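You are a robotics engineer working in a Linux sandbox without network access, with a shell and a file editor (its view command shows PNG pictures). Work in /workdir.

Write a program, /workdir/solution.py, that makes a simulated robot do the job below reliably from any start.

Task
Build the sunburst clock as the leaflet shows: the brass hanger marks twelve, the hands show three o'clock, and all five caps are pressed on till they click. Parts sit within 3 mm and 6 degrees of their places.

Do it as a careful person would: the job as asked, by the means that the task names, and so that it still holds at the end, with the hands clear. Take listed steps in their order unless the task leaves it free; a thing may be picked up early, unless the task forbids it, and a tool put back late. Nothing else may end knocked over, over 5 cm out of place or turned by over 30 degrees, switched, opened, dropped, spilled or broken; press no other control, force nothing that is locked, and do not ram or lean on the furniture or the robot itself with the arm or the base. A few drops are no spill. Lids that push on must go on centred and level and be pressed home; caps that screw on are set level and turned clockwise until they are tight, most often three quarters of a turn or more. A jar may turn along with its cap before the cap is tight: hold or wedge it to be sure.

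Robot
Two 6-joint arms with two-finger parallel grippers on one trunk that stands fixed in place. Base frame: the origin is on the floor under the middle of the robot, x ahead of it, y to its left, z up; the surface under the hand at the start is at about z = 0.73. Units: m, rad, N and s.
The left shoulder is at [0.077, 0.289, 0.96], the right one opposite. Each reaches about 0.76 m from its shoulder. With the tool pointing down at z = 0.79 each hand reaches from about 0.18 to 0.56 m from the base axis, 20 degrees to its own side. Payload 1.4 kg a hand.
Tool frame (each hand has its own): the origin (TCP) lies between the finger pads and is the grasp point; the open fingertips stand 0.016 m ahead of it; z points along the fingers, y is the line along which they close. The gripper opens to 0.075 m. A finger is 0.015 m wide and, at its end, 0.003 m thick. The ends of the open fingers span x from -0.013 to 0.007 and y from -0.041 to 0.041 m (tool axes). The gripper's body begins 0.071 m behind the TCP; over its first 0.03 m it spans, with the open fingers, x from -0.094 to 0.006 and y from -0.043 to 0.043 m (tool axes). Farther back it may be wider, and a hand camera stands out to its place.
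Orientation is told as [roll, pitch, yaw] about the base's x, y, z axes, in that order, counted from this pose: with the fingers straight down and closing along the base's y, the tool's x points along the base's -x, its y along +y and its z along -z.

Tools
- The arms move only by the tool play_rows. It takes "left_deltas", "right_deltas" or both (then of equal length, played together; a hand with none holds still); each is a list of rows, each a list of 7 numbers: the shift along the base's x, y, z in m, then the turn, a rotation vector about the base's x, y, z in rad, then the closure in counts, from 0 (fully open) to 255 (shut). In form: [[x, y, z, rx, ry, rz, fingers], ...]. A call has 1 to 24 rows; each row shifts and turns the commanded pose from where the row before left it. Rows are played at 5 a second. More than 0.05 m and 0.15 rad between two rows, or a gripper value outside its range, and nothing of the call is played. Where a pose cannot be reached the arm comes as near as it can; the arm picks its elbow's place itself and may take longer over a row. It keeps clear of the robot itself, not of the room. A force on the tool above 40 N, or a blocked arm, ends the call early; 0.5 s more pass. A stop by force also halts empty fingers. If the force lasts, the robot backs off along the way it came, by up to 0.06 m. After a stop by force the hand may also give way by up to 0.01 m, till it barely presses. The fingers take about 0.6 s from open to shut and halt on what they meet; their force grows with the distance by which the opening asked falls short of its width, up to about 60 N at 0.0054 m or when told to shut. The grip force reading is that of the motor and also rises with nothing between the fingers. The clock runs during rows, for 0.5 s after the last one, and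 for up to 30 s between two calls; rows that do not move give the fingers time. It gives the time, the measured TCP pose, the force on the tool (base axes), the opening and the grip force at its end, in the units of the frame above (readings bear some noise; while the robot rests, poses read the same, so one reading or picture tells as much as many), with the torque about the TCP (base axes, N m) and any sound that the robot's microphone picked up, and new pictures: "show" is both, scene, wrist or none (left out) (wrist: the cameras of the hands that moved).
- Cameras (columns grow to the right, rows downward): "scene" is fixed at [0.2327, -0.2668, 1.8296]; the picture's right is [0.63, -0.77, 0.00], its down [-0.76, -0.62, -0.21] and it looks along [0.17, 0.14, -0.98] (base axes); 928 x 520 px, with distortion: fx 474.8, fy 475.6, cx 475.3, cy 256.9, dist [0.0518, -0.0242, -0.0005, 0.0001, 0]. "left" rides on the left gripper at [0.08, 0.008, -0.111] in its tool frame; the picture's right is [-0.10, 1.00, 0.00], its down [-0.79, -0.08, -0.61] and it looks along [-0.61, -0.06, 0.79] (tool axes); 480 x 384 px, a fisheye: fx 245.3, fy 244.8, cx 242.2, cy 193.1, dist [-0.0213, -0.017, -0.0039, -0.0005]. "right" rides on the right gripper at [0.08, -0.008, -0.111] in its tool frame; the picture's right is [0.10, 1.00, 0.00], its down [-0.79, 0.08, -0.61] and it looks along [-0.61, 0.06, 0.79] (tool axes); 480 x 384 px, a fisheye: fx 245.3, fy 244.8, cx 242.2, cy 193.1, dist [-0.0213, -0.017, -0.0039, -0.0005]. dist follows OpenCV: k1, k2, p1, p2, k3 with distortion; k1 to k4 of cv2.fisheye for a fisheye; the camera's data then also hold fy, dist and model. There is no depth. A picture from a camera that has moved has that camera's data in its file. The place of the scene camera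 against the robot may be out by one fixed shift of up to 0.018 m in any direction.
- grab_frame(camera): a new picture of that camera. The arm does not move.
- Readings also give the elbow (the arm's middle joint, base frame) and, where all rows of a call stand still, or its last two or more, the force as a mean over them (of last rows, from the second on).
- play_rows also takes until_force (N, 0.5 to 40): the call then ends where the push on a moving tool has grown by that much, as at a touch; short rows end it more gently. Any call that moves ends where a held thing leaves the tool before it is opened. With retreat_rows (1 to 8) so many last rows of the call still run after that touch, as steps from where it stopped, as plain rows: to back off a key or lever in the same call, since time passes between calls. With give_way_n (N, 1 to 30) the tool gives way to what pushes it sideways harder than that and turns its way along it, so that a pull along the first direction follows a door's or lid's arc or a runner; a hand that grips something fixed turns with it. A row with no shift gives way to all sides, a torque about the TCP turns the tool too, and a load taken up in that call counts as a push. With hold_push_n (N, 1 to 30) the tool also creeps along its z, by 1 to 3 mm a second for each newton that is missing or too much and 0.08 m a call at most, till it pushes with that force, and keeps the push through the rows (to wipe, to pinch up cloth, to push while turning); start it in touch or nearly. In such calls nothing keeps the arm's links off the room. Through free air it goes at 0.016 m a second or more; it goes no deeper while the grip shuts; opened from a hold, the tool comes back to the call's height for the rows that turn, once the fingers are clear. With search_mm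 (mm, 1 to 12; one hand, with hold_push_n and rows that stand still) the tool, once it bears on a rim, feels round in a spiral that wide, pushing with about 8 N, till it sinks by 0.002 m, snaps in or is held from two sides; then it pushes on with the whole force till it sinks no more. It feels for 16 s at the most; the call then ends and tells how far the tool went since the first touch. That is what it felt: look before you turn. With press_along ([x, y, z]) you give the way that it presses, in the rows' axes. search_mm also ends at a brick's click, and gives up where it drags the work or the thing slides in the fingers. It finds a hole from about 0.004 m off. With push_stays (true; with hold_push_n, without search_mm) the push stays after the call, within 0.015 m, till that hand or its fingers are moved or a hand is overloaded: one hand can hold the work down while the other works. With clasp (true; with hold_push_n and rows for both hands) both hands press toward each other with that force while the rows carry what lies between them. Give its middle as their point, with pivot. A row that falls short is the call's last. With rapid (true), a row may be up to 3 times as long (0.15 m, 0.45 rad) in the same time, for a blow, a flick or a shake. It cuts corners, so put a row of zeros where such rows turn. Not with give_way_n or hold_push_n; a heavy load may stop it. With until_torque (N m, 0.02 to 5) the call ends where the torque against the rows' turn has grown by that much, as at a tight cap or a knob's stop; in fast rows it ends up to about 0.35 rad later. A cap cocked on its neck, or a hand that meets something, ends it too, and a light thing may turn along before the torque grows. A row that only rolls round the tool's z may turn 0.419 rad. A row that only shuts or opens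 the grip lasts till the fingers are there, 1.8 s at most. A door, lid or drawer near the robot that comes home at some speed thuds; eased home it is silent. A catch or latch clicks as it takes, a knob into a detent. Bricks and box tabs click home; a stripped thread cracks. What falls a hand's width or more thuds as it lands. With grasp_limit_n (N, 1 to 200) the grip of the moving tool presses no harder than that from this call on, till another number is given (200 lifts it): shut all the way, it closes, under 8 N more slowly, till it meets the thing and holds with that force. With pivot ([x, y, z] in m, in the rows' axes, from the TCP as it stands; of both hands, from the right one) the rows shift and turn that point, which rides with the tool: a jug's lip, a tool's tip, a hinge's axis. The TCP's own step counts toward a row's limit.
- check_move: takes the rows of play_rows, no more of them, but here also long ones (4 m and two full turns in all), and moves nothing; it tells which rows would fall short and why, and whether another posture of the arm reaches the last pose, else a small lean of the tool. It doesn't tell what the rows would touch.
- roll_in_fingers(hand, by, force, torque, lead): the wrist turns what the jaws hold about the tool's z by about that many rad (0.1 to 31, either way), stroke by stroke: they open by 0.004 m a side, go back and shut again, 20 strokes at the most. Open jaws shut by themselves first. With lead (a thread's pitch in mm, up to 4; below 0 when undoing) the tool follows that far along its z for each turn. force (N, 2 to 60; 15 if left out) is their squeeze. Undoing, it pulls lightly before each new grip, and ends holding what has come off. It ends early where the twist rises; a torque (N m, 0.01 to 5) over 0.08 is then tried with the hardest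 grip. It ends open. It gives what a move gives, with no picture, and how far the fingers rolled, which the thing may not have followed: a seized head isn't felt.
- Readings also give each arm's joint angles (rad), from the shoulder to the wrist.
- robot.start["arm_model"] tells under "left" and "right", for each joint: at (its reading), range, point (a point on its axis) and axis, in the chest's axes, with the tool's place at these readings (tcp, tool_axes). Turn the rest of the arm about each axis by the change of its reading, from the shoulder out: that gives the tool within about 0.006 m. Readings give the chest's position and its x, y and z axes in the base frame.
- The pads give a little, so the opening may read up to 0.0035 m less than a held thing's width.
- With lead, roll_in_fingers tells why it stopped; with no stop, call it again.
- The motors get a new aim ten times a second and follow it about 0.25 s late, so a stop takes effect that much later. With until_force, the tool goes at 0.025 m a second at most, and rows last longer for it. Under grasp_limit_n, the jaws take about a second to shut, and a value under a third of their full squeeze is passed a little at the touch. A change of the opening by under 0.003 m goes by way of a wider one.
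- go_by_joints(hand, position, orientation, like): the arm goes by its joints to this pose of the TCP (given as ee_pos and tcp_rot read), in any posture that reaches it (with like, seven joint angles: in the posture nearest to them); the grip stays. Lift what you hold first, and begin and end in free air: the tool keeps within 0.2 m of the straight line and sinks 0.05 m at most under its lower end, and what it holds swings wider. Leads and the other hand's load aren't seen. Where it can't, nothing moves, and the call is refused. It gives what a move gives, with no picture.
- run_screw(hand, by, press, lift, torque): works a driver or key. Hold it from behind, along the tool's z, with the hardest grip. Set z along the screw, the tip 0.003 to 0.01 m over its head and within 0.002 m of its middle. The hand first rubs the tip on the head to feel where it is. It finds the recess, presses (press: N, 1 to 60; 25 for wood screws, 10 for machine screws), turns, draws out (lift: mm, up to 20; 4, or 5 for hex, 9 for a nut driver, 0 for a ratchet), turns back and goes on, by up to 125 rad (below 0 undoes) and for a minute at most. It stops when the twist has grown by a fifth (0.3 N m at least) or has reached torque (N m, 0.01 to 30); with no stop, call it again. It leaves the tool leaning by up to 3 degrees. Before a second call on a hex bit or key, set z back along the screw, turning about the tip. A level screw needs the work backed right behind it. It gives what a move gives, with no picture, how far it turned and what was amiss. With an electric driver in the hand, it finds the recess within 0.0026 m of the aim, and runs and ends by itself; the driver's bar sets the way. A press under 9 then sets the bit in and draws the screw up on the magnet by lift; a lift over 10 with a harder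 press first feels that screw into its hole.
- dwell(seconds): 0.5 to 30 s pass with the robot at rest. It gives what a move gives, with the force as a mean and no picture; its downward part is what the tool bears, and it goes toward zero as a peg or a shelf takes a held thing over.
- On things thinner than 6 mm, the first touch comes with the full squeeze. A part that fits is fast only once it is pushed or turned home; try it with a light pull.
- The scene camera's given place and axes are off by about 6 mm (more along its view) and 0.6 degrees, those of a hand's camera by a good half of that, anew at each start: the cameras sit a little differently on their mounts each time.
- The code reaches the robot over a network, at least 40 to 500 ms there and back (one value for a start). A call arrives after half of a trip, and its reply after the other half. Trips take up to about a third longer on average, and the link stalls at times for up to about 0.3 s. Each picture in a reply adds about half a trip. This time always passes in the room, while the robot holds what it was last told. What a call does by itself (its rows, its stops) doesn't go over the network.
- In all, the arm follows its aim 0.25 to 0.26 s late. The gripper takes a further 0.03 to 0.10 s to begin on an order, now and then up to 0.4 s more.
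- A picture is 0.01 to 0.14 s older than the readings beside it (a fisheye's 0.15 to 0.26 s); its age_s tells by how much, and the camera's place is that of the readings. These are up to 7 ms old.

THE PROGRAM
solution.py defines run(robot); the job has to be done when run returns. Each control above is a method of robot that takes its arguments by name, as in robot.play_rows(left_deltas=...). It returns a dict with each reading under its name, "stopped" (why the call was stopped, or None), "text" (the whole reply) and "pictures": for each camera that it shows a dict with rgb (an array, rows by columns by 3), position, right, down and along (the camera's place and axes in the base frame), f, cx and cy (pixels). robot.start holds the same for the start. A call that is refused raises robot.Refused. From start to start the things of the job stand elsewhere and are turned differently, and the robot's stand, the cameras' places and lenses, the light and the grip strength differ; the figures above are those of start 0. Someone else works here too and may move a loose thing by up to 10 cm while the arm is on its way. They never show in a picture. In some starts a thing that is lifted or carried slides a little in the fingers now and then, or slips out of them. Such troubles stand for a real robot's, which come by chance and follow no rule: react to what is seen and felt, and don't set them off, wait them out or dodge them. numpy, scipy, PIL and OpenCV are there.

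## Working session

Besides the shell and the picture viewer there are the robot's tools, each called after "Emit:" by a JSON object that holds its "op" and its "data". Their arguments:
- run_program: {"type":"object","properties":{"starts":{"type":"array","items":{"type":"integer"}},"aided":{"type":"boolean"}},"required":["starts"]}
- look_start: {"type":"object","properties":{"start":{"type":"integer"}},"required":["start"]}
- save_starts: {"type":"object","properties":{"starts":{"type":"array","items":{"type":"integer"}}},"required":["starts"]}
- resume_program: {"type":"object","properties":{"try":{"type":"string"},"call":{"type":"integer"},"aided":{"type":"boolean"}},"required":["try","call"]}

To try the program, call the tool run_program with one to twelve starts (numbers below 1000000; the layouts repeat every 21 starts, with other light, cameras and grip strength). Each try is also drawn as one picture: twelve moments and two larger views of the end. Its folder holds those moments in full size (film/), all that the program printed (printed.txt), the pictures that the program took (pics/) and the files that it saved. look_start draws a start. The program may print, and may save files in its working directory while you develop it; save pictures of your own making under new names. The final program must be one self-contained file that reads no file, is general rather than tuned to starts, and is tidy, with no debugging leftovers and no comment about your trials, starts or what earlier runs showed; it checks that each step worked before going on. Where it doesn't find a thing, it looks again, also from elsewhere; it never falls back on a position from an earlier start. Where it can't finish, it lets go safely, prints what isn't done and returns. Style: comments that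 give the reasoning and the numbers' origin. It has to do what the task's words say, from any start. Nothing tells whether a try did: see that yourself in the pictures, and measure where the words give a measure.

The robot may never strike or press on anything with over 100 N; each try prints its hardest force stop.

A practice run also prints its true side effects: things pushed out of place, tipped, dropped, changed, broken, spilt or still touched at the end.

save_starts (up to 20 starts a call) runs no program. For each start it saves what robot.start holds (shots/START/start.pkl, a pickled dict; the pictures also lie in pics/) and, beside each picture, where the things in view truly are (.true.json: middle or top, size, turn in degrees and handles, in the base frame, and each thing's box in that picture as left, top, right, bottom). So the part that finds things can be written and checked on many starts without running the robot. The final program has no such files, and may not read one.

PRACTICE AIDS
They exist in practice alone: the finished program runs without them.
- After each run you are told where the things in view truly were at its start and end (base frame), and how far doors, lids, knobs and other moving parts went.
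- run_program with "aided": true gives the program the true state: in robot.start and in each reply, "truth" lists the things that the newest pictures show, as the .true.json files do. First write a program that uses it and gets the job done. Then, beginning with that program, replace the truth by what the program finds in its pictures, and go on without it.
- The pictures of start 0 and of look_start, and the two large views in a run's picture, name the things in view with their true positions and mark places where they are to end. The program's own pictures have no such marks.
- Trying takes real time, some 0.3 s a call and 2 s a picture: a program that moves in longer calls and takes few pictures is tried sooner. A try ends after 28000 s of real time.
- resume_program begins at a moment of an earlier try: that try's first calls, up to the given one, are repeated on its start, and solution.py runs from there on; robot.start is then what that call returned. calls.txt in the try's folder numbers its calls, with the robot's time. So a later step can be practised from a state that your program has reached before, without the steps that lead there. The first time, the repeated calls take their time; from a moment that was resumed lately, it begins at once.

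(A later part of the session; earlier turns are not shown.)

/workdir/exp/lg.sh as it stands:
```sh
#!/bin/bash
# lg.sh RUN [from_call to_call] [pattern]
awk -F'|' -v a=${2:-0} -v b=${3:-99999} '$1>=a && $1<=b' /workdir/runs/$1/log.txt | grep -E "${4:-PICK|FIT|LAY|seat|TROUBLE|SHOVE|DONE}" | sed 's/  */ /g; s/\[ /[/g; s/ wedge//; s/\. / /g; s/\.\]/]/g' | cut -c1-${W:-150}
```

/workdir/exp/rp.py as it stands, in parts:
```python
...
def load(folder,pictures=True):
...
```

```bash
cd /workdir; W=150 exp/lg.sh 023_start16 1016 1215 "look|load|try|press|hover" | awk 'NR<=60 || NR%8==0' | head -100
```

```text
1016|1777 look 0.41 161 [-1.5 -0.1 -0.8 -0.1 0.5 0.2]
1016|1777 load 0.92 0.92 22 [-0.2 -0 -0 -0 0.1 -0 ]
1018|1782 look 0.51 327 [-1 -0.4 -1.2 0.1 0.4 -0 ]
1018|1782 load 0.67 0.67 22 [-0.1 0.1 -0 -0.1 0.4 -0.1]
1020|1786 try sunk 3.12 [-1.5 2.3 1.6 0.5 0.1 -0 ] [-1.5, -1.0, 0.8]
1021|1786 look 0.47 366 [-0.6 0.2 -1.5 0 0.2 0 ]
1021|1786 load 0.56 0.56 22 [1.3 -0.2 0.2 0 -1.6 -0 ]
1027|1796 look 0.47 363 [-1.1 1.1 -1.3 0.2 0.3 0.1]
1027|1796 load 0.53 0.53 22 [1.3 -0.2 0.2 0 -1.5 -0 ]
1027|1796 hover [-0.4 -0.3 0.4 -0 0.9 0.1]
1028|1798 try sunk 1.15 [0.6 0.6 3.6 0.1 0.5 0.1] [-3.7, -1.8, 0.8]
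1029|1798 look 0.48 355 [-0.8 1 -1 0.2 0.2 0.1]
1029|1798 load 0.58 0.58 22 [1.6 -0.3 0.2 0 -2.4 -0 ]
1035|1808 look 0.47 359 [-0.9 1 -1.4 0.1 0.3 0.1]
1035|1808 load 0.45 0.45 22 [1.6 -0.3 0.3 -0.1 -1.4 -0 ]
1035|1808 hover [0.5 0.3 0.2 0.3 -1 -0.2]
1036|1810 try sunk 0.67 [-0 1 4 1 -0.6 0.1] [5.5, 1.7, 2.2]
1037|1810 look 0.48 347 [-0.8 0.2 -0.8 0 0.3 0.1]
1037|1810 load 0.52 0.52 22 [1.6 -0.3 0.3 -0.1 -1.7 0 ]
1043|1820 look 0.49 356 [-0.9 0.2 -1.2 0.2 0.3 0.1]
1043|1820 load 0.49 0.49 21 [1.6 -0.3 0.3 -0.2 -1.7 -0 ]
1046|1824 look 0.46 340 [-0.7 -0.2 -1 0 0.3 0 ]
1046|1824 load 0.45 0.45 21 [1.7 -0.1 0.3 0 -2.4 0 ]
1051|1832 look 0.49 342 [-0.8 -0.5 -1.4 -0.1 0.3 -0 ]
1051|1832 load 0.49 0.49 22 [1.7 -0.3 0.3 -0.2 -1.5 -0 ]
1051|1832 hover [0.7 0.5 -0.3 0.5 -0.6 -0.1]
1052|1834 try sunk 0.17 [0.4 0.8 4.5 0.5 -0.5 -0.1] [-5.8, -4.1, 0.9]
1053|1834 look 0.47 340 [-0.6 -0.8 -1.3 -0.1 0.3 -0.1]
1053|1834 load 0.54 0.54 22 [1.6 -0.5 0.3 -0.1 -1.5 -0 ]
1059|1844 look 0.48 343 [-0.5 -0.4 -1.3 -0.1 0.3 -0 ]
1059|1844 load 0.5 0.5 22 [1.7 -0.3 0.3 -0.1 -1.9 -0 ]
1064|1852 look 0.47 344 [-0.5 -0.5 -1.3 -0.1 0.3 -0 ]
1064|1852 load 0.49 0.49 21 [1.7 -0.1 0.3 0 -2.2 0.1]
1068|1858 look 0.47 343 [-0.4 -0.8 -1.3 -0.1 0.3 -0 ]
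1068|1858 load 0.46 0.46 21 [1.7 -0.2 0.3 -0.1 -2 0 ]
1068|1858 hover [0.7 0.4 0.1 -0.2 0.2 0.1]
1069|1860 try sunk 0.94 [0.6 0.6 3.8 0.2 0.4 0.1] [-2.7, -0.7, 2.1]
1070|1860 look 0.49 332 [-0.2 -0.9 -0.7 -0.1 0.2 -0 ]
1070|1860 load 0.53 0.53 22 [1.7 -0.5 0.3 -0.1 -2 -0 ]
1076|1870 look 0.47 342 [-0.2 -0.8 -1.4 0 0.2 -0.1]
1076|1870 load 0.48 0.48 22 [1.7 -0.4 0.3 -0.2 -1.8 -0.1]
1076|1870 hover [0.1 0.6 -1.1 0.2 0.1 -0 ]
1077|1873 try sunk 0.2 [-0.1 1.1 4.5 0.3 0.2 -0.1] [-4.3, -2.6, 0.8]
1078|1873 look 0.47 336 [-0.2 -0.8 -1.1 -0.1 0.3 -0 ]
1078|1873 load 0.53 0.53 22 [1.6 -0.4 0.3 -0.1 -1.9 -0 ]
1084|1883 look 0.47 339 [0.1 -0.5 -1.2 -0.1 0.2 -0.1]
1084|1883 load 0.54 0.54 21 [1.7 -0.3 0.3 -0.1 -1.9 0 ]
1086|1885 look 0.47 340 [-0.3 -1 -1.3 -0.1 0.3 -0.1]
1086|1885 load 0.47 0.47 22 [1.7 -0.3 0.3 -0.1 -1.9 -0 ]
1091|1893 look 0.48 341 [-0.6 -0.8 -1.5 -0.1 0.4 -0.1]
1091|1893 load 0.47 0.47 22 [1.7 -0.3 0.3 -0 -2.5 -0 ]
1091|1893 hover [0.6 -0.4 -0 -0.4 0.7 0.2]
1092|1895 try sunk 0.43 [1.8 -0.4 4.3 -0.1 -0.5 -0.3] [-5.7, -4.0, 1.5]
1093|1895 look 0.47 358 [-0.2 0.3 -0.9 -0 0.2 0.1]
1093|1895 load 0.55 0.55 22 [1.6 -0.4 0.3 -0.2 -1.2 -0 ]
1097|1901 look 0.46 348 [-0.1 -0.2 -1 0 0.2 0.1]
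1097|1901 load 0.51 0.51 22 [1.7 -0.3 0.3 -0 -2.1 -0.1]
1102|1909 look 0.46 350 [-0.6 -0.3 -1.3 -0.1 0.3 -0.1]
1102|1909 load 0.5 0.5 22 [1.7 -0.3 0.3 -0 -2.2 -0.1]
1107|1917 look 0.45 349 [-0.3 -0.3 -1 0.1 0.3 0 ]
1109|1919 look 0.47 349 [-0.5 0.3 -0.8 0 0.2 0.1]
1122|1939 look 0.47 340 [0.1 -0.1 -1.1 -0.1 0.1 0.1]
1138|1966 hover [-0.4 1.4 -2.6 -0.3 0.4 0.1]
1156|1994 look 0.45 341 [-0.2 -0.6 -2.2 -0.1 0.4 -0 ]
1169|2014 look 0.45 319 [0.1 -2.7 -1.9 -0.2 0.2 -0.3]
1182|2034 look 0.47 335 [-0.2 -1.5 -1.6 -0.2 0.1 -0.1]
1194|2052 look 0.47 316 [-0.1 -1.9 -0.7 -0.2 0.1 -0 ]
1210|2078 hover [-0.9 2.9 -2.1 0.1 -0.6 -0.2]
```

View /workdir/runs/023_start16/film.png

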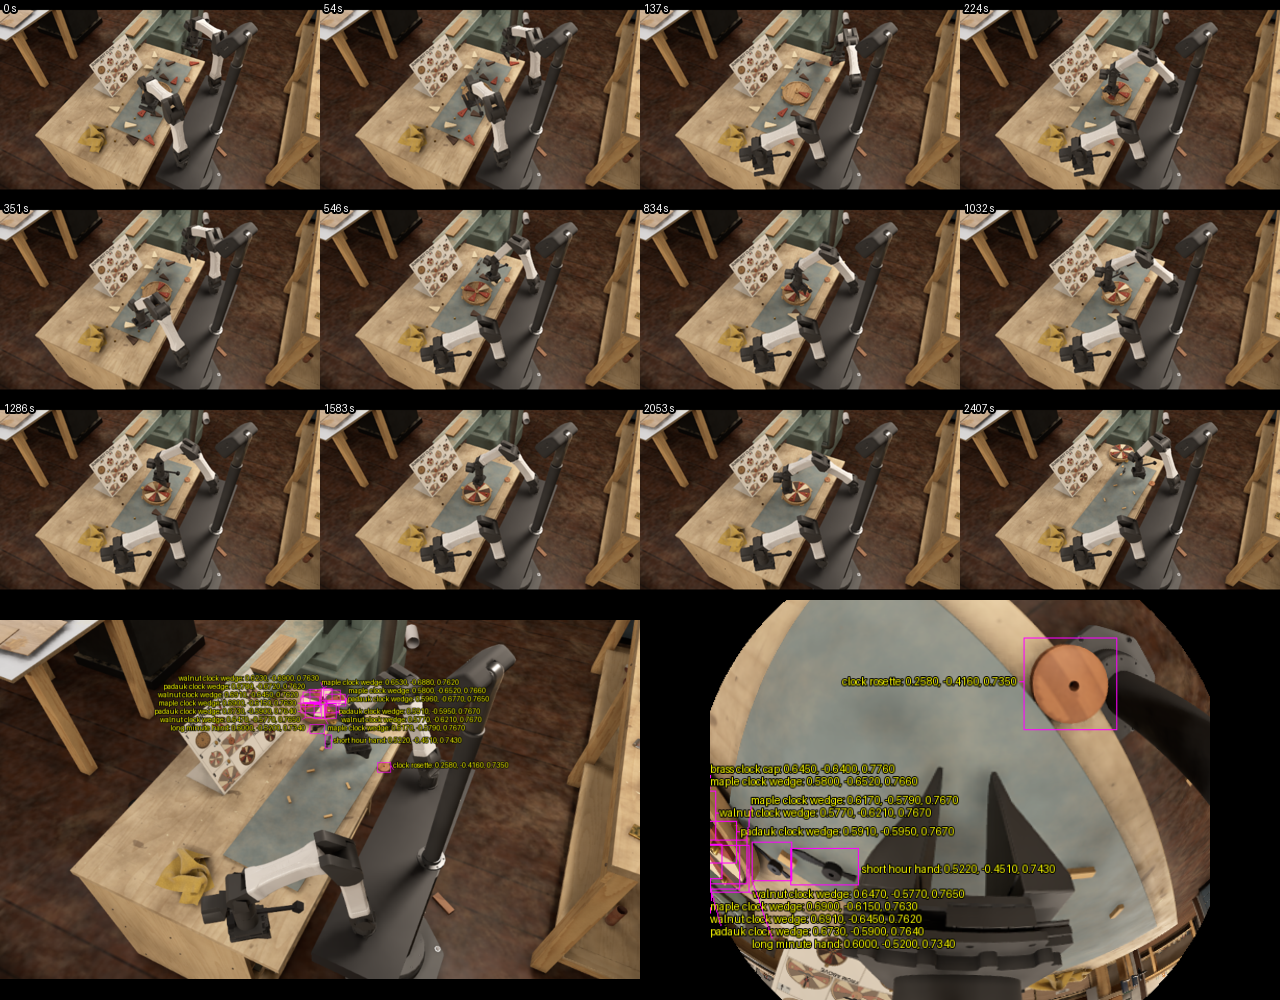

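```bash
cd /workdir; W=150 exp/lg.sh 023_start16 1016 1225 "try|press|LAY"; cd exp; python3 - <<'E'
from dv import *
np.set_printoptions(precision=3,suppress=True,linewidth=200)
L=rp.load('/workdir/runs/023_start16',False)
last=None
for i in range(1014,1226):
    n,k,r=L[i]
    if not isinstance(r,dict): continue
    if r.get('heard'): print(i,'heard',r['heard'])
    if r.get('truth'):
        p=[(t['name'][:6],t['centre']) for t in r['truth'] if 'cap' in t['name']]
        w=[t['centre'] for t in r['truth'] if 'padauk' in t['name']]
        s=(p,np.mean(w,0).round(3).tolist() if len(w)==4 else None)
        if s!=last: print(i,s)
        last=s
for i in range(1205,1222):
    n,k,r=L[i]
    if 'right_ee_pos' in r: print(i,n,r['right_ee_pos'],r['right_ft_force'],r['right_width'])
E
```

```text
1020|1786 try sunk 3.12 [-1.5 2.3 1.6 0.5 0.1 -0 ] [-1.5, -1.0, 0.8]
1028|1798 try sunk 1.15 [0.6 0.6 3.6 0.1 0.5 0.1] [-3.7, -1.8, 0.8]
1036|1810 try sunk 0.67 [-0 1 4 1 -0.6 0.1] [5.5, 1.7, 2.2]
1052|1834 try sunk 0.17 [0.4 0.8 4.5 0.5 -0.5 -0.1] [-5.8, -4.1, 0.9]
1069|1860 try sunk 0.94 [0.6 0.6 3.8 0.2 0.4 0.1] [-2.7, -0.7, 2.1]
1077|1873 try sunk 0.2 [-0.1 1.1 4.5 0.3 0.2 -0.1] [-4.3, -2.6, 0.8]
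1092|1895 try sunk 0.43 [1.8 -0.4 4.3 -0.1 -0.5 -0.3] [-5.7, -4.0, 1.5]
1108|1919 try sunk 0.37 [2.2 1.1 4.3 0.5 -0.4 0.2] [-0.6, -1.9, 1.0]
1121|1939 try sunk 0.64 [0.2 1.1 4.1 0.1 0.1 -0.1] [-3.1, -1.1, 0.2]
1139|1968 try sunk 0.46 [-0.1 1.7 4.2 0.2 0.4 0.1] [-0.6, 0.3, 0.0]
1157|1996 try sunk 0.62 [0.8 -0.3 4.1 0 0.3 0.1] [4.6, 1.9, -1.1]
1175|2024 try sunk 0.29 [2 0.2 4.4 -0.3 -0 -0.3] [2.3, 0.0, 0.5]
1193|2052 try sunk 0.97 [1.2 2.2 3.7 0.3 -0.6 -0.1] [3.5, 1.0, 0.3]
1211|2081 try sunk 0.94 [-1.1 3.6 3.8 0.4 -0.4 -0.2] [2.8, 0.7, -0.3]
1214|2084 LAY cap [400 -360 739] cost 2.04 onward 1.03 spare 49.15
1014 ([('brass ', [0.651, 0.007, 0.736])], [0.463, -0.19, 0.768])
1055 ([('brass ', [0.651, 0.007, 0.736])], [0.462, -0.19, 0.768])
1121 heard snap
1165 ([('brass ', [0.651, 0.007, 0.736])], [0.462, -0.189, 0.769])
1166 ([('brass ', [0.651, 0.007, 0.736])], [0.462, -0.189, 0.768])
1214 ([('brass ', [0.651, 0.007, 0.736])], [0.462, -0.189, 0.77])
1215 ([('brass ', [0.651, 0.007, 0.736])], [0.464, -0.3, 0.778])
1216 ([('brass ', [0.651, 0.007, 0.736])], [0.457, -0.316, 0.777])
1218 ([('brass ', [0.651, 0.007, 0.736])], [0.457, -0.316, 0.778])
1219 ([('brass ', [0.651, 0.007, 0.736])], [0.457, -0.315, 0.778])
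1221 ([('brass ', [0.651, 0.007, 0.736])], [0.458, -0.314, 0.778])
1222 ([('brass ', [0.651, 0.007, 0.736])], [0.458, -0.314, 0.777])
1223 ([('brass ', [0.651, 0.007, 0.736])], [0.458, -0.313, 0.776])
1224 ([('brass ', [0.651, 0.007, 0.736])], [0.458, -0.314, 0.776])
1225 ([('brass ', [0.651, 0.007, 0.736])], [0.458, -0.314, 0.778])
1206 play_rows [0.5373, -0.1847, 0.7923] [-1.6, -2.9, -3.9] 0.0141
1207 play_rows [0.5376, -0.1847, 0.7925] [3.2, -1.0, -4.6] 0.0141
1208 play_rows [0.5373, -0.1849, 0.7925] [-6.2, -4.8, -3.7] 0.0141
1209 play_rows [0.5377, -0.185, 0.7924] [-2.0, -2.3, -5.0] 0.0141
1211 play_rows [0.5382, -0.1844, 0.7917] [2.8, 0.7, -0.3] 0.0141
1213 play_rows [0.5378, -0.1846, 0.7932] [1.6, -2.1, -4.4] 0.0141
1214 play_rows [0.5365, -0.1847, 0.7979] [1.8, -1.4, -8.4] 0.0141
1215 play_rows [0.4734, -0.3733, 0.8117] [14.6, -8.5, -5.1] 0.0141
1216 play_rows [0.4211, -0.3887, 0.8034] [-2.0, -3.3, 15.4] 0.0139
1218 play_rows [0.4213, -0.3883, 0.7981] [-3.7, -6.7, 23.2] 0.0141
1219 play_rows [0.4216, -0.3883, 0.7979] [-6.0, -6.4, 23.9] 0.0141
1220 play_rows [0.4223, -0.3879, 0.7978] [-6.6, -5.1, 24.8] 0.0141
1221 play_rows [0.4237, -0.3882, 0.8012] [1.3, -1.8, 3.7] 0.0141
```

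```bash
cd /workdir/exp; cat pk.py; cat sv2.py; grep -h "PICK" ../runs/023_*/log.txt | wc -l; python3 pk.py 023 "wedge|rosette" | cut -c1-170 | head -70
```

```text
import sys,re,glob,collections
T=collections.defaultdict(list)
for f in sorted(sum([glob.glob(f'/workdir/runs/{r}_start*/log.txt') for r in sys.argv[1].split(',')],[])):
    L=open(f).read().split('\n'); st=f.split('start')[1].split('/')[0]
    idx=[i for i,l in enumerate(L) if ' PICK ' in l]+[len(L)]
    for a,b in zip(idx,idx[1:]):
        m=re.search(r'PICK (.*?) \[(.*?)\] (\w+) cost.*lean ([\d.]+) turn ([-\d.]+) z ([-\d.]+) w ([\d.]+)',L[a]); seg=L[a:b]
        if not m: continue
        k=m[1].replace(' wedge','')
        if len(sys.argv)>2 and not re.search(sys.argv[2],k): continue
        res='.'
        for l in seg:
            if ' FIT ' in l or ' LAY ' in l: res='ok'; break
            if 'TROUBLE' in l: res='slip' if 'left the tool' in l else 'miss' if 'missed' in l else 'down' if 'get down' in l else 'tr'; break
        if res=='ok' and any('left the tool' in l for l in seg): res='late'
        if res=='.': continue
        if k in('maple','walnut'): k='m/w'
        T[k,float(m[6]),round(float(m[4])),abs(round(float(m[5]))),round(float(m[7]))].append((res,st))
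for key in sorted(T):
    c=collections.Counter(r for r,_ in T[key])
    print(*key,dict(c),' '.join(sorted({s for r,s in T[key] if r!='ok'})))
import sys,re,glob
for f in sorted(sum([glob.glob(f'/workdir/runs/{r}_start*/log.txt') for r in sys.argv[1].split(',')],[])):
    L=open(f).read().split('\n'); st=f.split('runs/')[1].split('/')[0].replace('start','')
    idx=[i for i,l in enumerate(L) if re.search(' (PICK|SHOVE) ',l)]+[len(L)]
    for a,b in zip(idx,idx[1:]):
        m=re.search(r'(PICK|SHOVE) (.*?) \[(.*?)\] (\w+) (.*)',L[a]); p=[float(x) for x in m[3].split()]
        if p[0]<600 or 'hand' in m[2]: continue
        seg=L[a+1:b]; risk=(re.search(r'risk (\S+)',m[5]) or [0,'0'])[1]
        if m[1]=='SHOVE':
            s=[re.sub(r'\s+',' ',l.split('seen')[1].replace(' wedge','')) for l in seg if ' seen ' in l]
            out=re.sub(r'\s+',' ',m[5].split('gain')[1].split(' ',2)[2])+' => '+(s[1][:30] if len(s)>1 else 'no push')+(' TR' if any('TROUBLE' in l for l in seg) else '')
        else:
            if float(risk)<2: continue
            res=[l for l in seg if re.search('TROUBLE|LAY|FIT',l)]
            if not res: continue
            out=re.sub(r'\s+',' ',m[5].split('lean')[1])+' => '+res[0].split(' ',1)[1].replace('TROUBLE the ','')[:22]
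        print(st,L[a].split('|')[0],m[1][0],m[2][:6],'%d,%d'%(p[0],p[1]),m[4][0],risk,out)
400
rosette 1.5 28 15 49 {'ok': 1} 
rosette 1.5 40 15 49 {'ok': 2} 
rosette 1.5 40 45 49 {'ok': 2} 
rosette 3.2 0 0 49 {'ok': 1} 
rosette 3.2 0 15 49 {'ok': 2} 
rosette 3.2 0 30 49 {'ok': 1} 
rosette 3.2 0 45 49 {'ok': 1} 
rosette 3.2 0 75 49 {'ok': 1} 
rosette 3.2 28 0 49 {'ok': 1} 
rosette 3.2 28 15 49 {'ok': 1} 
```

```bash
cd /workdir; W=170 exp/lg.sh 023_start12 100 500 "PICK|FIT|LAY|TROUBLE|SHOVE|DONE|seen|behind|gripped|gone" | head -60;  W=170 exp/lg.sh 023_start19 240 720 "PICK|FIT|LAY|TROUBLE|SHOVE|DONE|seen|behind|gripped|gone" | head -90
```

```text
100|200 seen padauk 0.52 [-0.1 2.3 -2.4 3.6 1.3 -0.2]
100|200 DONE padauk at 9 [-0.1 2.3 -2.4 3.6 1.3 -0.2]
100|200 PICK padauk [483.1 255.5 736.5] left cost 4.83 risk 0.13 lean 7.0 turn 0.0 z 1.5 w 46.0 60.0
106|216 seen padauk 0.69 [1.2 0.3 0.8 0.2 0.5 -0.4]
111|226 gripped 43.2 [2.8 0.2 -0.2]
113|228 LAY padauk [380 20 739] cost 2.14 onward 0.7 spare 26.56
119|241 PICK padauk [379.2 20.1 745.5] right cost 1.4 risk 0.37 direct fine lean 0.0 turn 0.0 z 5.0 w 43.0 57.0
125|256 seen padauk 0.74 [-0.5 1.9 0.4 0.2 0.3 0 ]
130|266 gripped 42.8 [0.6 -0.1 -0.3]
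132|268 FIT padauk at 3 0.4
181|360 seen padauk 0.69 [-0.1 -0.4 1.5 0.7 -0.1 0.1]
181|360 DONE padauk at 3 [-0.1 -0.4 1.5 0.7 -0.1 0.1]
181|360 SHOVE padauk [665.9 -567.8 735.5] right risk 9.08 gain 3.42 [29.9 6.4 29.5] 11.0 lean 35.0 1.14
185|371 seen padauk 0.79 [-0.5 -0.1 0.3 0.4 0.7 0.4]
187|378 behind [-0.1 1.3 -3.3]
187|378 behind [-0.1 1.3 -3.3]
190|381 seen padauk 0.85 [-8.4 -6.7 -2 0.2 0.3 -11.2]
190|381 SHOVE padauk [683 -569.1 733.9] right risk inf gain 12.46 [-6.3 -3.4 24.3] 11.0 lean 35.0 1.1
194|391 seen padauk 0.88 [-0.9 -1.4 -0 -0.5 0.1 -0.5]
196|398 behind [-3.7 -1.4 -0.7]
196|398 behind [-3.7 -1.4 -0.7]
199|401 seen padauk 0.87 [-0.7 0.4 0.9 0.3 -0.3 -5.7]
199|401 PICK padauk [672.1 -575.3 734.8] right cost 6.7 risk 2.7 lean 40.0 turn -20.0 z 1.5 w 49.32 63.32
203|410 seen padauk 0.7 [15.3 -2.5 -0.5 0.7 0.1 2.3]
203|410 SHOVE padauk [687.1 -578.1 734.4] right risk 6.55 gain 4.81 [-21.4 13 0 ] 11.0 lean 50.0 2.02
208|425 seen padauk 0.87 [-11 0.2 -2.4 -0.8 0.4 -0.8]
211|433 behind [-3.4 1.7 -6.4]
211|433 behind [-3.4 1.7 -6.4]
214|437 seen padauk 0.61 [10.3 0.4 2.1 0.2 -0.7 -3.6]
214|437 PICK padauk [665.8 -564 734 ] right cost 8.82 risk 4.82 lean 40.0 turn -10.0 z 6.0 w 44.19 58.19
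218|446 seen padauk 0.53 [4.9 -2.6 -2.7 0.3 0.9 0.4]
225|464 TROUBLE the fingers didn't get down beside the padauk
229|468 gone minute hand [606.7 -537.9 749.8]
229|468 SHOVE padauk [670.8 -566.7 731.5] right risk inf gain 13.24 [-7.6 44.4 0 ] 11.0 lean 40.0 1.33
234|485 seen padauk 0.47 [-3.7 -11.6 5 0.5 -2 -0 ]
234|485 PICK padauk [666.9 -578.3 736.3] right cost 7.03 risk 3.03 lean 40.0 turn -20.0 z 1.5 w 49.32 63.32
238|494 seen padauk 0.14 [1.2 -0.1 1.9 5.6 2.6 9.6]
240|499 gone hour hand [573.2 -446.8 749.4]
240|499 gone walnut [655.2 -432.6 738 ]
242|507 PICK padauk [700.2 -528.7 735.8] right cost 8.07 risk 4.07 lean 40.0 turn -20.0 z 1.5 w 49.32 63.32
244|513 gone padauk [700.2 -528.7 735.8]
244|513 seen padauk 0.0 [-0.5 1.8 0 1 1.2 0.3]
246|517 gone walnut [655.8 -433.3 738.6]
246|517 gone minute hand [607.5 -538.5 749.7]
246|517 gone hour hand [573.3 -447.1 749.7]
248|526 SHOVE padauk [700.9 -543 736.1] right risk 7.58 gain 5.66 [-24.9 -2.5 0 ] 11.0 lean 45.0 2.2
253|544 seen padauk 0.15 [5.2 3.3 0.9 -0.5 -0.1 -0.3]
255|548 SHOVE padauk [715.5 -557.6 736.3] right risk 7.62 gain 6.44 [-34.7 4.4 0 ] 11.0 lean 55.0 3.89
260|560 seen padauk 0.51 [15.4 -0.6 -6.4 0.2 -0.1 4.1]
260|560 SHOVE padauk [730.4 -559.1 729.9] right risk inf gain 13.36 [-49.9 2.7 0 ] 6.0 lean 55.0 3.38
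264|567 seen padauk 0.75 [6.8 -2.8 0.2 -0.3 1.5 2.7]
267|577 behind [-1.4 0.6 3.8]
267|577 behind [-1.4 0.6 3.8]
270|580 seen padauk 0.22 [7.1 8.7 6 -0.6 1 -0.8]
275|596 SHOVE padauk [730 -560 736] right risk 9.5 gain 8.38 [-49.9 2.3 0 ] 6.0 lean 55.0 3.1
279|606 seen padauk 0.51 [-4 -16.4 -0.2 0.6 -0.1 -9.2]
279|606 SHOVE padauk [727.1 -574.7 735.8] right risk 10.38 gain 9.31 [-48.9 10.2 0 ] 6.0 lean 55.0 4.38
283|614 seen padauk 0.69 [6.2 -5.8 -5.8 0 0.7 -1.7]
286|623 behind [8.4 -1.2 22.5]
287|625 behind [-6.2 5.3 -9.4]
258|434 DONE maple at 1 [0 0 0 0 0 0]
258|434 PICK maple [551.4 83.5 746.5] left cost 5.01 risk 0.31 lean 15.0 turn 0.0 z 1.5 w 43.0 57.0
263|444 seen maple 0.72 [2 0.2 1.9 0.1 0.3 0.3]
267|451 gripped 45.1 [1.4 -0.9 0.3]
269|453 LAY maple [420 40 739] cost 1.74 onward 0.91 spare 47.75
275|462 PICK maple [418.6 40.8 745.5] right cost 1.6 risk 0.59 direct fine lean 4.0 turn 0.0 z 8.0 w 43.0 57.0
280|473 seen maple 0.81 [0.3 0.1 -0.2 -0.1 -0.1 0.3]
285|482 gripped 42.7 [0.1 -0.1 -0 ]
287|484 FIT maple at 7 0.38
308|518 DONE maple at 7 [0 0 0 0 0 0]
308|518 PICK maple [464.4 -599.3 743.2] right cost 5.63 risk 1.63 lean 34.0 turn 0.0 z 1.5 w 43.0 50.0
311|524 seen maple 0.7 [1.8 0.2 0 -0.4 -0.3 1.4]
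315|533 gripped 0.0 [-4.1 4 -4.5]
315|533 TROUBLE the fingers missed the maple
319|537 PICK maple [466.2 -599.4 743.2] right cost 6.42 risk 2.42 lean 28.0 turn 10.0 z 1.5 w 45.4 52.4
322|540 seen maple 0.03 [5.1 10.5 2.7 -2.3 -3.8 1.8]
336|569 PICK maple [426.1 -280.9 791.8] right cost 2.34 risk 1.51 direct fine lean 4.0 turn 0.0 z 8.0 w 43.0 57.0
340|582 seen maple 0.21 [1 19.6 -19.8 27.4 -14.9 -4.3]
347|601 PICK walnut [403.7 159.7 746 ] right cost 8.91 risk 4.91 lean 12.19 turn 20.0 z 1.42 w 49.7 63.7
350|607 seen walnut 0.66 [-0.1 2 -0.8 0.9 1.1 -0.6]
355|615 gripped 49.9 [0.2 -1.4 -1.4]
357|617 LAY walnut [420 -380 739] cost 2.02 onward 0.31 spare 39.6
364|633 PICK maple [405.3 193.4 746 ] left cost 4.83 risk 0.13 lean 0.0 turn 0.0 z 1.5 w 46.0 60.0
369|641 gone maple [405.3 193.4 746 ]
369|641 seen maple 0.01 [0.4 -0.6 -0.3 0.7 -0.4 0.5]
391|694 PICK maple [514.8 -201.7 779.8] right cost 2.08 risk 0.91 direct fine lean 11.0 turn 0.0 z 6.7 w 43.0 57.0
396|706 seen maple 0.9 [9.3 -21 -11.7 -0.4 -2 2.8]
396|706 SHOVE maple [551 -243.7 738.3] right risk inf gain 15.07 [-29.7 4.4 0 ] 6.0 lean 10.0 0.31
401|725 seen maple 0.62 [-12.2 3.2 44.3 3.2 -1.7 -0.7]
401|725 PICK maple [538.7 -240.8 782.6] right cost 1.45 risk 0.98 direct fine lean 11.0 turn 0.0 z 6.7 w 43.0 57.0
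405|735 seen maple 0.82 [-15.4 17.1 -14.4 -5.6 1.3 -0.3]
405|735 SHOVE maple [423.9 -266.4 743.1] right risk inf gain 14.53 [-3.8 14.5 0 ] 6.0 lean 0.0 0.14
409|753 seen maple 0.59 [-0.7 6.6 33.7 -3.6 11.1 4.5]
423|788 PICK maple [268.5 -232.9 736.8] right cost 5.45 risk 1.45 lean 0.0 turn -20.0 z 1.5 w 49.7 63.7
427|799 seen maple 0.32 [3.2 -3.1 -8.1 4.9 0.8 -1.1]
427|799 PICK walnut [290.9 -261.3 739.6] right cost 6.57 risk 2.57 lean 10.0 turn -10.0 z 1.41 w 45.66 59.66
431|808 seen walnut 0.74 [1 0.2 -0.7 2.4 0.1 -0.1]
436|817 gripped 43.0 [2.6 0.7 7 ]
438|819 LAY walnut [420 20 739] cost 1.75 onward 0.5 spare 49.66
445|833 PICK maple [271.6 -236.4 727.8] right cost 7.68 risk 3.69 direct fine lean 4.0 turn 0.0 z 10.0 w 43.0 57.0
449|842 seen maple 0.38 [-0.9 -7.3 -1.3 2.2 1.6 0.6]
449|842 SHOVE maple [270.9 -244 726.1] right risk inf gain 14.25 [-69.7 -6.1 0 ] 11.0 lean 0.0 0.75
454|861 seen maple 0.4 [-0.9 -7.2 2.1 -3.4 5.9 0.7]
456|868 behind [-0.7 0.9 -0.6]
456|868 behind [-0.7 0.9 -0.6]
459|870 gone maple [201 -257 729.2]
459|870 seen maple 0.0 [3.4 0.4 7.5 -4.6 -6.1 -1.2]
465|888 SHOVE maple [577.4 -208.1 765.3] right risk 8.48 gain 6.69 [-13.9 48 0 ] 11.0 lean 15.0 0.35
470|904 seen maple 0.16 [8.4 5.5 4.1 5.9 -1.3 -8.1]
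472|910 SHOVE maple [393.6 -125.5 742.4] right risk inf gain 14.78 [-3.4 -14.6 0 ] 11.0 lean 5.0 0.14
476|924 seen maple 0.4 [10 1.3 -4.1 0.9 0.5 0.6]
478|930 behind [-2.1 -5.8 -2.7]
478|930 behind [-2.1 -5.8 -2.7]
481|933 seen maple 0.97 [9 -14 29.9 -2.7 1 3.6]
495|967 SHOVE maple [557.2 -211.7 740 ] right risk inf gain 14.87 [-29.8 -3.8 0 ] 11.0 lean 15.0 0.37
499|979 seen maple 0.17 [-9.5 12.8 43.2 -3.1 -1.3 12.8]
499|979 PICK maple [358.4 -184.3 776.3] right cost 2.44 risk 1.04 direct fine lean 0.0 turn 0.0 z 8.0 w 43.0 57.0
504|995 gone maple [358.4 -184.3 776.3]
504|995 seen maple 0.04 [15.6 -2.3 6.6 -10.8 21.3 1.8]
533|1067 PICK maple [400.7 -164.4 779.6] right cost 4.14 risk 0.14 lean 0.0 turn 0.0 z 1.5 w 46.0 60.0
536|1074 seen maple 0.88 [9.4 12.7 -12.2 1.2 -2 -1.1]
553|1122 TROUBLE the maple is out of reach
557|1130 PICK maple [427.2 -277.2 780.6] right cost 2.2 risk 1.73 direct fine lean 11.0 turn 0.0 z 6.7 w 43.0 57.0
560|1135 seen maple 0.26 [-2.4 4 -0.7 -19.3 11 0.9]
576|1182 TROUBLE the maple is out of reach
580|1188 SHOVE maple [394.8 -127.5 742.7] right risk inf gain 13.91 [4.2 -24.6 0 ] 11.0 lean 5.0 0.14
584|1204 seen maple 0.72 [8 -23.6 37 -1.3 3.7 4.1]
584|1204 PICK maple [403.7 -150.2 779.2] right cost 4.14 risk 0.14 lean 0.0 turn 0.0 z 1.5 w 46.0 60.0
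588|1214 seen maple 0.89 [6.2 -1.8 -11.6 -0.7 -0.5 -0.2]
592|1223 SHOVE maple [558.8 -209.4 739.6] right risk inf gain 13.93 [-29.6 -4.8 0 ] 11.0 lean 15.0 0.37
596|1235 seen maple 0.16 [-10.9 10.3 43.5 -2.2 -1.3 11.1]
608|1262 SHOVE maple [557.6 -212.7 740 ] right risk inf gain 12.39 [-21.6 -12.6 0 ] 11.0 lean 15.0 0.37
612|1271 seen maple 0.16 [-10.1 16.7 41.8 6.1 -3.8 10 ]
612|1271 PICK maple [359 -187.6 777.2] right cost 4.21 risk 0.21 lean 0.0 turn 0.0 z 1.5 w 46.0 60.0
615|1279 gone maple [359 -187.6 777.2]
615|1279 seen maple 0.09 [6.5 11.1 -0.4 3.1 29.6 -3.4]
631|1327 TROUBLE the maple is out of reach
657|1389 PICK maple [427.7 -265.5 780.4] right cost 4.12 risk 0.12 lean 0.0 turn 0.0 z 1.5 w 46.0 60.0
660|1397 seen maple 0.58 [-6.7 -1 4.7 1.1 -2.4 -0.1]
662|1401 TROUBLE the fingers didn't get down beside the maple
666|1404 PICK maple [420.7 -266.6 785.5] right cost 4.63 risk 3.29 direct fine lean 0.0 turn 0.0 z 8.0 w 43.0 57.0
670|1416 seen maple 0.95 [10 21.4 -16.7 -2.7 0.2 -0.1]
683|1455 TROUBLE the maple is out of reach
687|1459 PICK maple [514.4 -204.4 779.5] right cost 3.28 risk 1.77 direct fine lean 4.0 turn 0.0 z 8.0 w 43.0 57.0
691|1468 seen maple 0.74 [9.1 -19.2 -11.8 -1.4 -0.3 -1.1]
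695|1478 SHOVE maple [398.5 -126.2 742.2] right risk inf gain 12.92 [14.7 -26.1 0 ] 11.0 lean 0.0 0.18
699|1495 seen maple 0.59 [-4.9 -22.4 38.9 -1 -0.9 6.5]
699|1495 PICK maple [394.3 -147.3 781.4] right cost 4.77 risk 0.77 lean 22.0 turn 0.0 z 1.5 w 43.0 57.0
702|1502 seen maple 0.64 [-1.3 2.8 -3.2 -1.4 2.6 -0.6]
706|1511 gripped 0.0 [-2.1 -4.2 -1.7]
```

View /workdir/runs/023_start19/film.png

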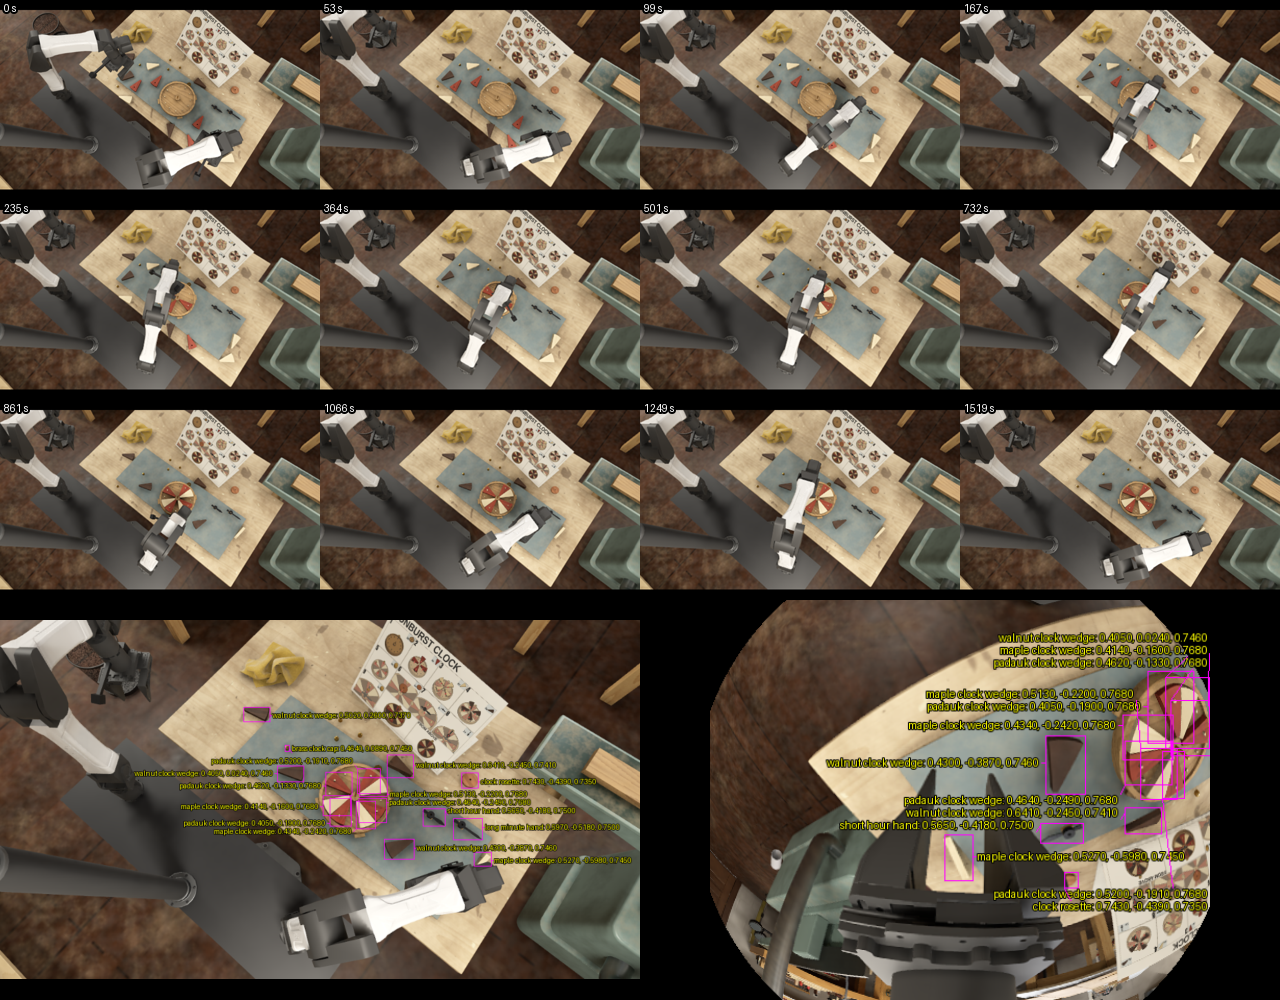

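```bash
cd /workdir/exp; W=150 ./lg.sh 023_start19 308 340 "look|miss|seen|found|grip"| head -50; ls ../runs/023_start19/s | grep -E "^03[0-4]"; ls ../runs/023_start19/pics | head -5; cat mv.py; cat sh.py
```

```text
311|524 look 0.42 296 [1.9 0.7 0.4 -0.1 -0.4 0 ]
311|524 seen maple 0.7 [1.8 0.2 0 -0.4 -0.3 1.4]
311|524 miss [-0.3 -0.6 -5.6]
312|526 miss [-2.4 2.1 -1.9]
313|528 miss [-2.9 2.2 -1.9]
315|533 gripped 0.0 [-4.1 4 -4.5]
315|533 TROUBLE the fingers missed the maple
319|537 look 0.43 406 [0 -1 2 -0.2 -0.1 0 ]
322|540 look 0.5 242 [0.7 0.9 0.4 0.1 -0.1 -0.1]
322|540 seen maple 0.03 [5.1 10.5 2.7 -2.3 -3.8 1.8]
322|540 found maple [468.3 -610 741 ] 0.09 False
322|540 found maple [380.7 -652.2 737.2] 0.06 False
322|540 found maple [410.4 -696.2 737.5] 0.03 False
322|540 found maple [394.8 -675.5 736.7] 0.02 False
324|546 look 0.73 37 [-0.4 -0.8 -0.5 -0.1 0.1 -0.1]
324|546 found maple [354.5 -565.3 745.5] 0.53 False
324|546 found maple [514.5 -607.5 742.3] 0.15 False
324|546 found maple [541.3 -607.5 742.2] 0.14 False
324|546 found maple [264.7 -669 736.2] 0.13 False
324|546 found maple [480.3 -605.7 742 ] 0.13 False
324|546 found maple [437.8 -689.2 737.5] 0.12 False
324|546 found maple [403.4 -691.4 735.8] 0.07 False
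324|546 found maple [422.6 -668 736.8] 0.04 False
326|549 look 0.71 60 [-0.6 -1 0 -0.2 0 -0.1]
326|549 found maple [510.2 -605.7 743 ] 0.14 False
326|549 found maple [440 -679.7 736.7] 0.14 False
326|549 found maple [408.1 -682.1 736.2] 0.11 False
326|549 found maple [281.9 -680.1 736.4] 0.1 False
326|549 found maple [853.8 -504 736.7] 0.1 False
326|549 found maple [871.5 -491.1 736.5] 0.08 False
326|549 found maple [678.1 -346.3 736.5] 0.06 False
326|549 found maple [769.5 -638.7 736.5] 0.04 False
326|549 found maple [532.6 -622.1 740.7] 0.0 False
328|553 look None None [-0 0 -0 -0 0 0]
328|553 found maple [437.7 -694.5 736.5] 0.53 False
328|553 found maple [417.8 -693.8 736.4] 0.45 False
328|553 found maple [266.8 -520.8 736.4] 0.37 False
328|553 found maple [266.1 -544.7 736.3] 0.14 False
328|553 found maple [379.6 -692.7 736.2] 0.14 False
328|553 found maple [262.4 -672.1 736.5] 0.14 False
328|553 found maple [277.2 -694.9 737.8] 0.07 False
328|553 found maple [515.6 -607.5 741.9] 0.22 False
328|553 found maple [266.8 -520.8 736.4] 0.19 False
328|553 found maple [262.4 -672 736.6] 0.13 False
328|553 found maple [479.5 -605.7 742.3] 0.13 False
328|553 found maple [403.4 -691.4 735.8] 0.12 False
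328|553 found maple [266.1 -544.7 736.3] 0.07 False
328|553 found maple [277.2 -694.9 737.8] 0.06 False
328|553 found maple [853.8 -504 736.7] 0.05 False
328|553 found maple [871.5 -491.1 736.5] 0.04 False
0311_seen.jpg
0322_seen.jpg
0340_seen.jpg
000_left.json
000_left.png
000_right.json
000_right.png
000_scene.json
# mv.py RUN [name]: when things moved, from the truth in the replies
import rp,sys,numpy as np
L=rp.load('/workdir/runs/'+sys.argv[1],False); known=[]
for i,(n,k,r) in enumerate(L):
    if not isinstance(r,dict): continue
    for t in r.get('truth') or []:
        if len(sys.argv)>2 and sys.argv[2] not in t['name']: continue
        key=(t['name'],tuple(t['centre']),round(t['yaw']/3))
        if not any(o[0]==key[0] and np.abs(np.subtract(o[1],key[1])).max()<0.0025 and abs(o[2]-key[2])<2 for o in known):
            known.append(key)
            if i>45 or len(sys.argv)>2: print(i,t['name'],t['centre'],t['yaw'],t.get('tilt'))
import sys,cv2,numpy as np
f=sys.argv[1]; cols=int(sys.argv[2]); sc=float(sys.argv[3]); ims=[]
for n in sys.argv[4:]:
    im=cv2.imread(f'/workdir/runs/{f}/{n}.png' if f!='-' else n)
    if im is None: continue
    im=cv2.resize(im,None,fx=sc,fy=sc,interpolation=cv2.INTER_AREA); n=n[-24:]
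    cv2.putText(im,n,(4,14),0,.5,(0,0,0),3); cv2.putText(im,n,(4,14),0,.5,(0,255,255),1); ims.append(im)
while len(ims)%cols: ims.append(ims[0]*0)
cv2.imwrite('/workdir/view/m.png',np.vstack([np.hstack(ims[i:i+cols]) for i in range(0,len(ims),cols)]))
```

```bash
cd /workdir/exp; python3 mv.py 023_start19 maple | head -20; ls ../runs/023_start19/pics | grep png | awk -F_ '$1>=305 && $1<=345' | tr '\n' ' '; python3 sh.py 023_start19/pics 3 1.0 311_right 319_right 322_right 324_right 326_right 328_right
```

```text
0 maple clock wedge [0.464, -0.603, 0.742] 8.0 22
0 maple clock wedge [0.265, 0.072, 0.737] -69.0 0
0 maple clock wedge [0.355, -0.621, 0.737] -38.0 0
0 maple clock wedge [0.547, 0.077, 0.746] 138.0 0
187 maple clock wedge [0.265, 0.073, 0.755] -69.0 0
189 maple clock wedge [0.422, -0.251, 0.784] -119.0 1
192 maple clock wedge [0.425, -0.252, 0.784] -120.0 0
193 maple clock wedge [0.421, -0.252, 0.775] -120.0 1
194 maple clock wedge [0.426, -0.252, 0.777] -120.0 0
195 maple clock wedge [0.431, -0.242, 0.775] -120.0 0
205 maple clock wedge [0.434, -0.241, 0.776] -120.0 0
207 maple clock wedge [0.433, -0.241, 0.768] -120.0 0
227 maple clock wedge [0.355, -0.62, 0.753] -38.0 0
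229 maple clock wedge [0.525, -0.229, 0.798] -30.0 1
230 maple clock wedge [0.523, -0.229, 0.785] -30.0 1
233 maple clock wedge [0.527, -0.228, 0.779] -30.0 1
234 maple clock wedge [0.515, -0.22, 0.777] -30.0 1
242 maple clock wedge [0.512, -0.219, 0.777] -30.0 1
246 maple clock wedge [0.513, -0.219, 0.768] -30.0 0
268 maple clock wedge [0.545, 0.078, 0.758] 138.0 1
309_left.png 311_left.png 320_right.png 328_right.png 330_right.png 334_right.png 337_right.png [ WARN:0@0.009] global loadsave.cpp:275 findDecoder imread_('/workdir/runs/023_start19/pics/311_right.png'): can't open/read file: check file path/integrity
[ WARN:0@0.009] global loadsave.cpp:275 findDecoder imread_('/workdir/runs/023_start19/pics/319_right.png'): can't open/read file: check file path/integrity
[ WARN:0@0.009] global loadsave.cpp:275 findDecoder imread_('/workdir/runs/023_start19/pics/322_right.png'): can't open/read file: check file path/integrity
[ WARN:0@0.009] global loadsave.cpp:275 findDecoder imread_('/workdir/runs/023_start19/pics/324_right.png'): can't open/read file: check file path/integrity
[ WARN:0@0.009] global loadsave.cpp:275 findDecoder imread_('/workdir/runs/023_start19/pics/326_right.png'): can't open/read file: check file path/integrity
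```

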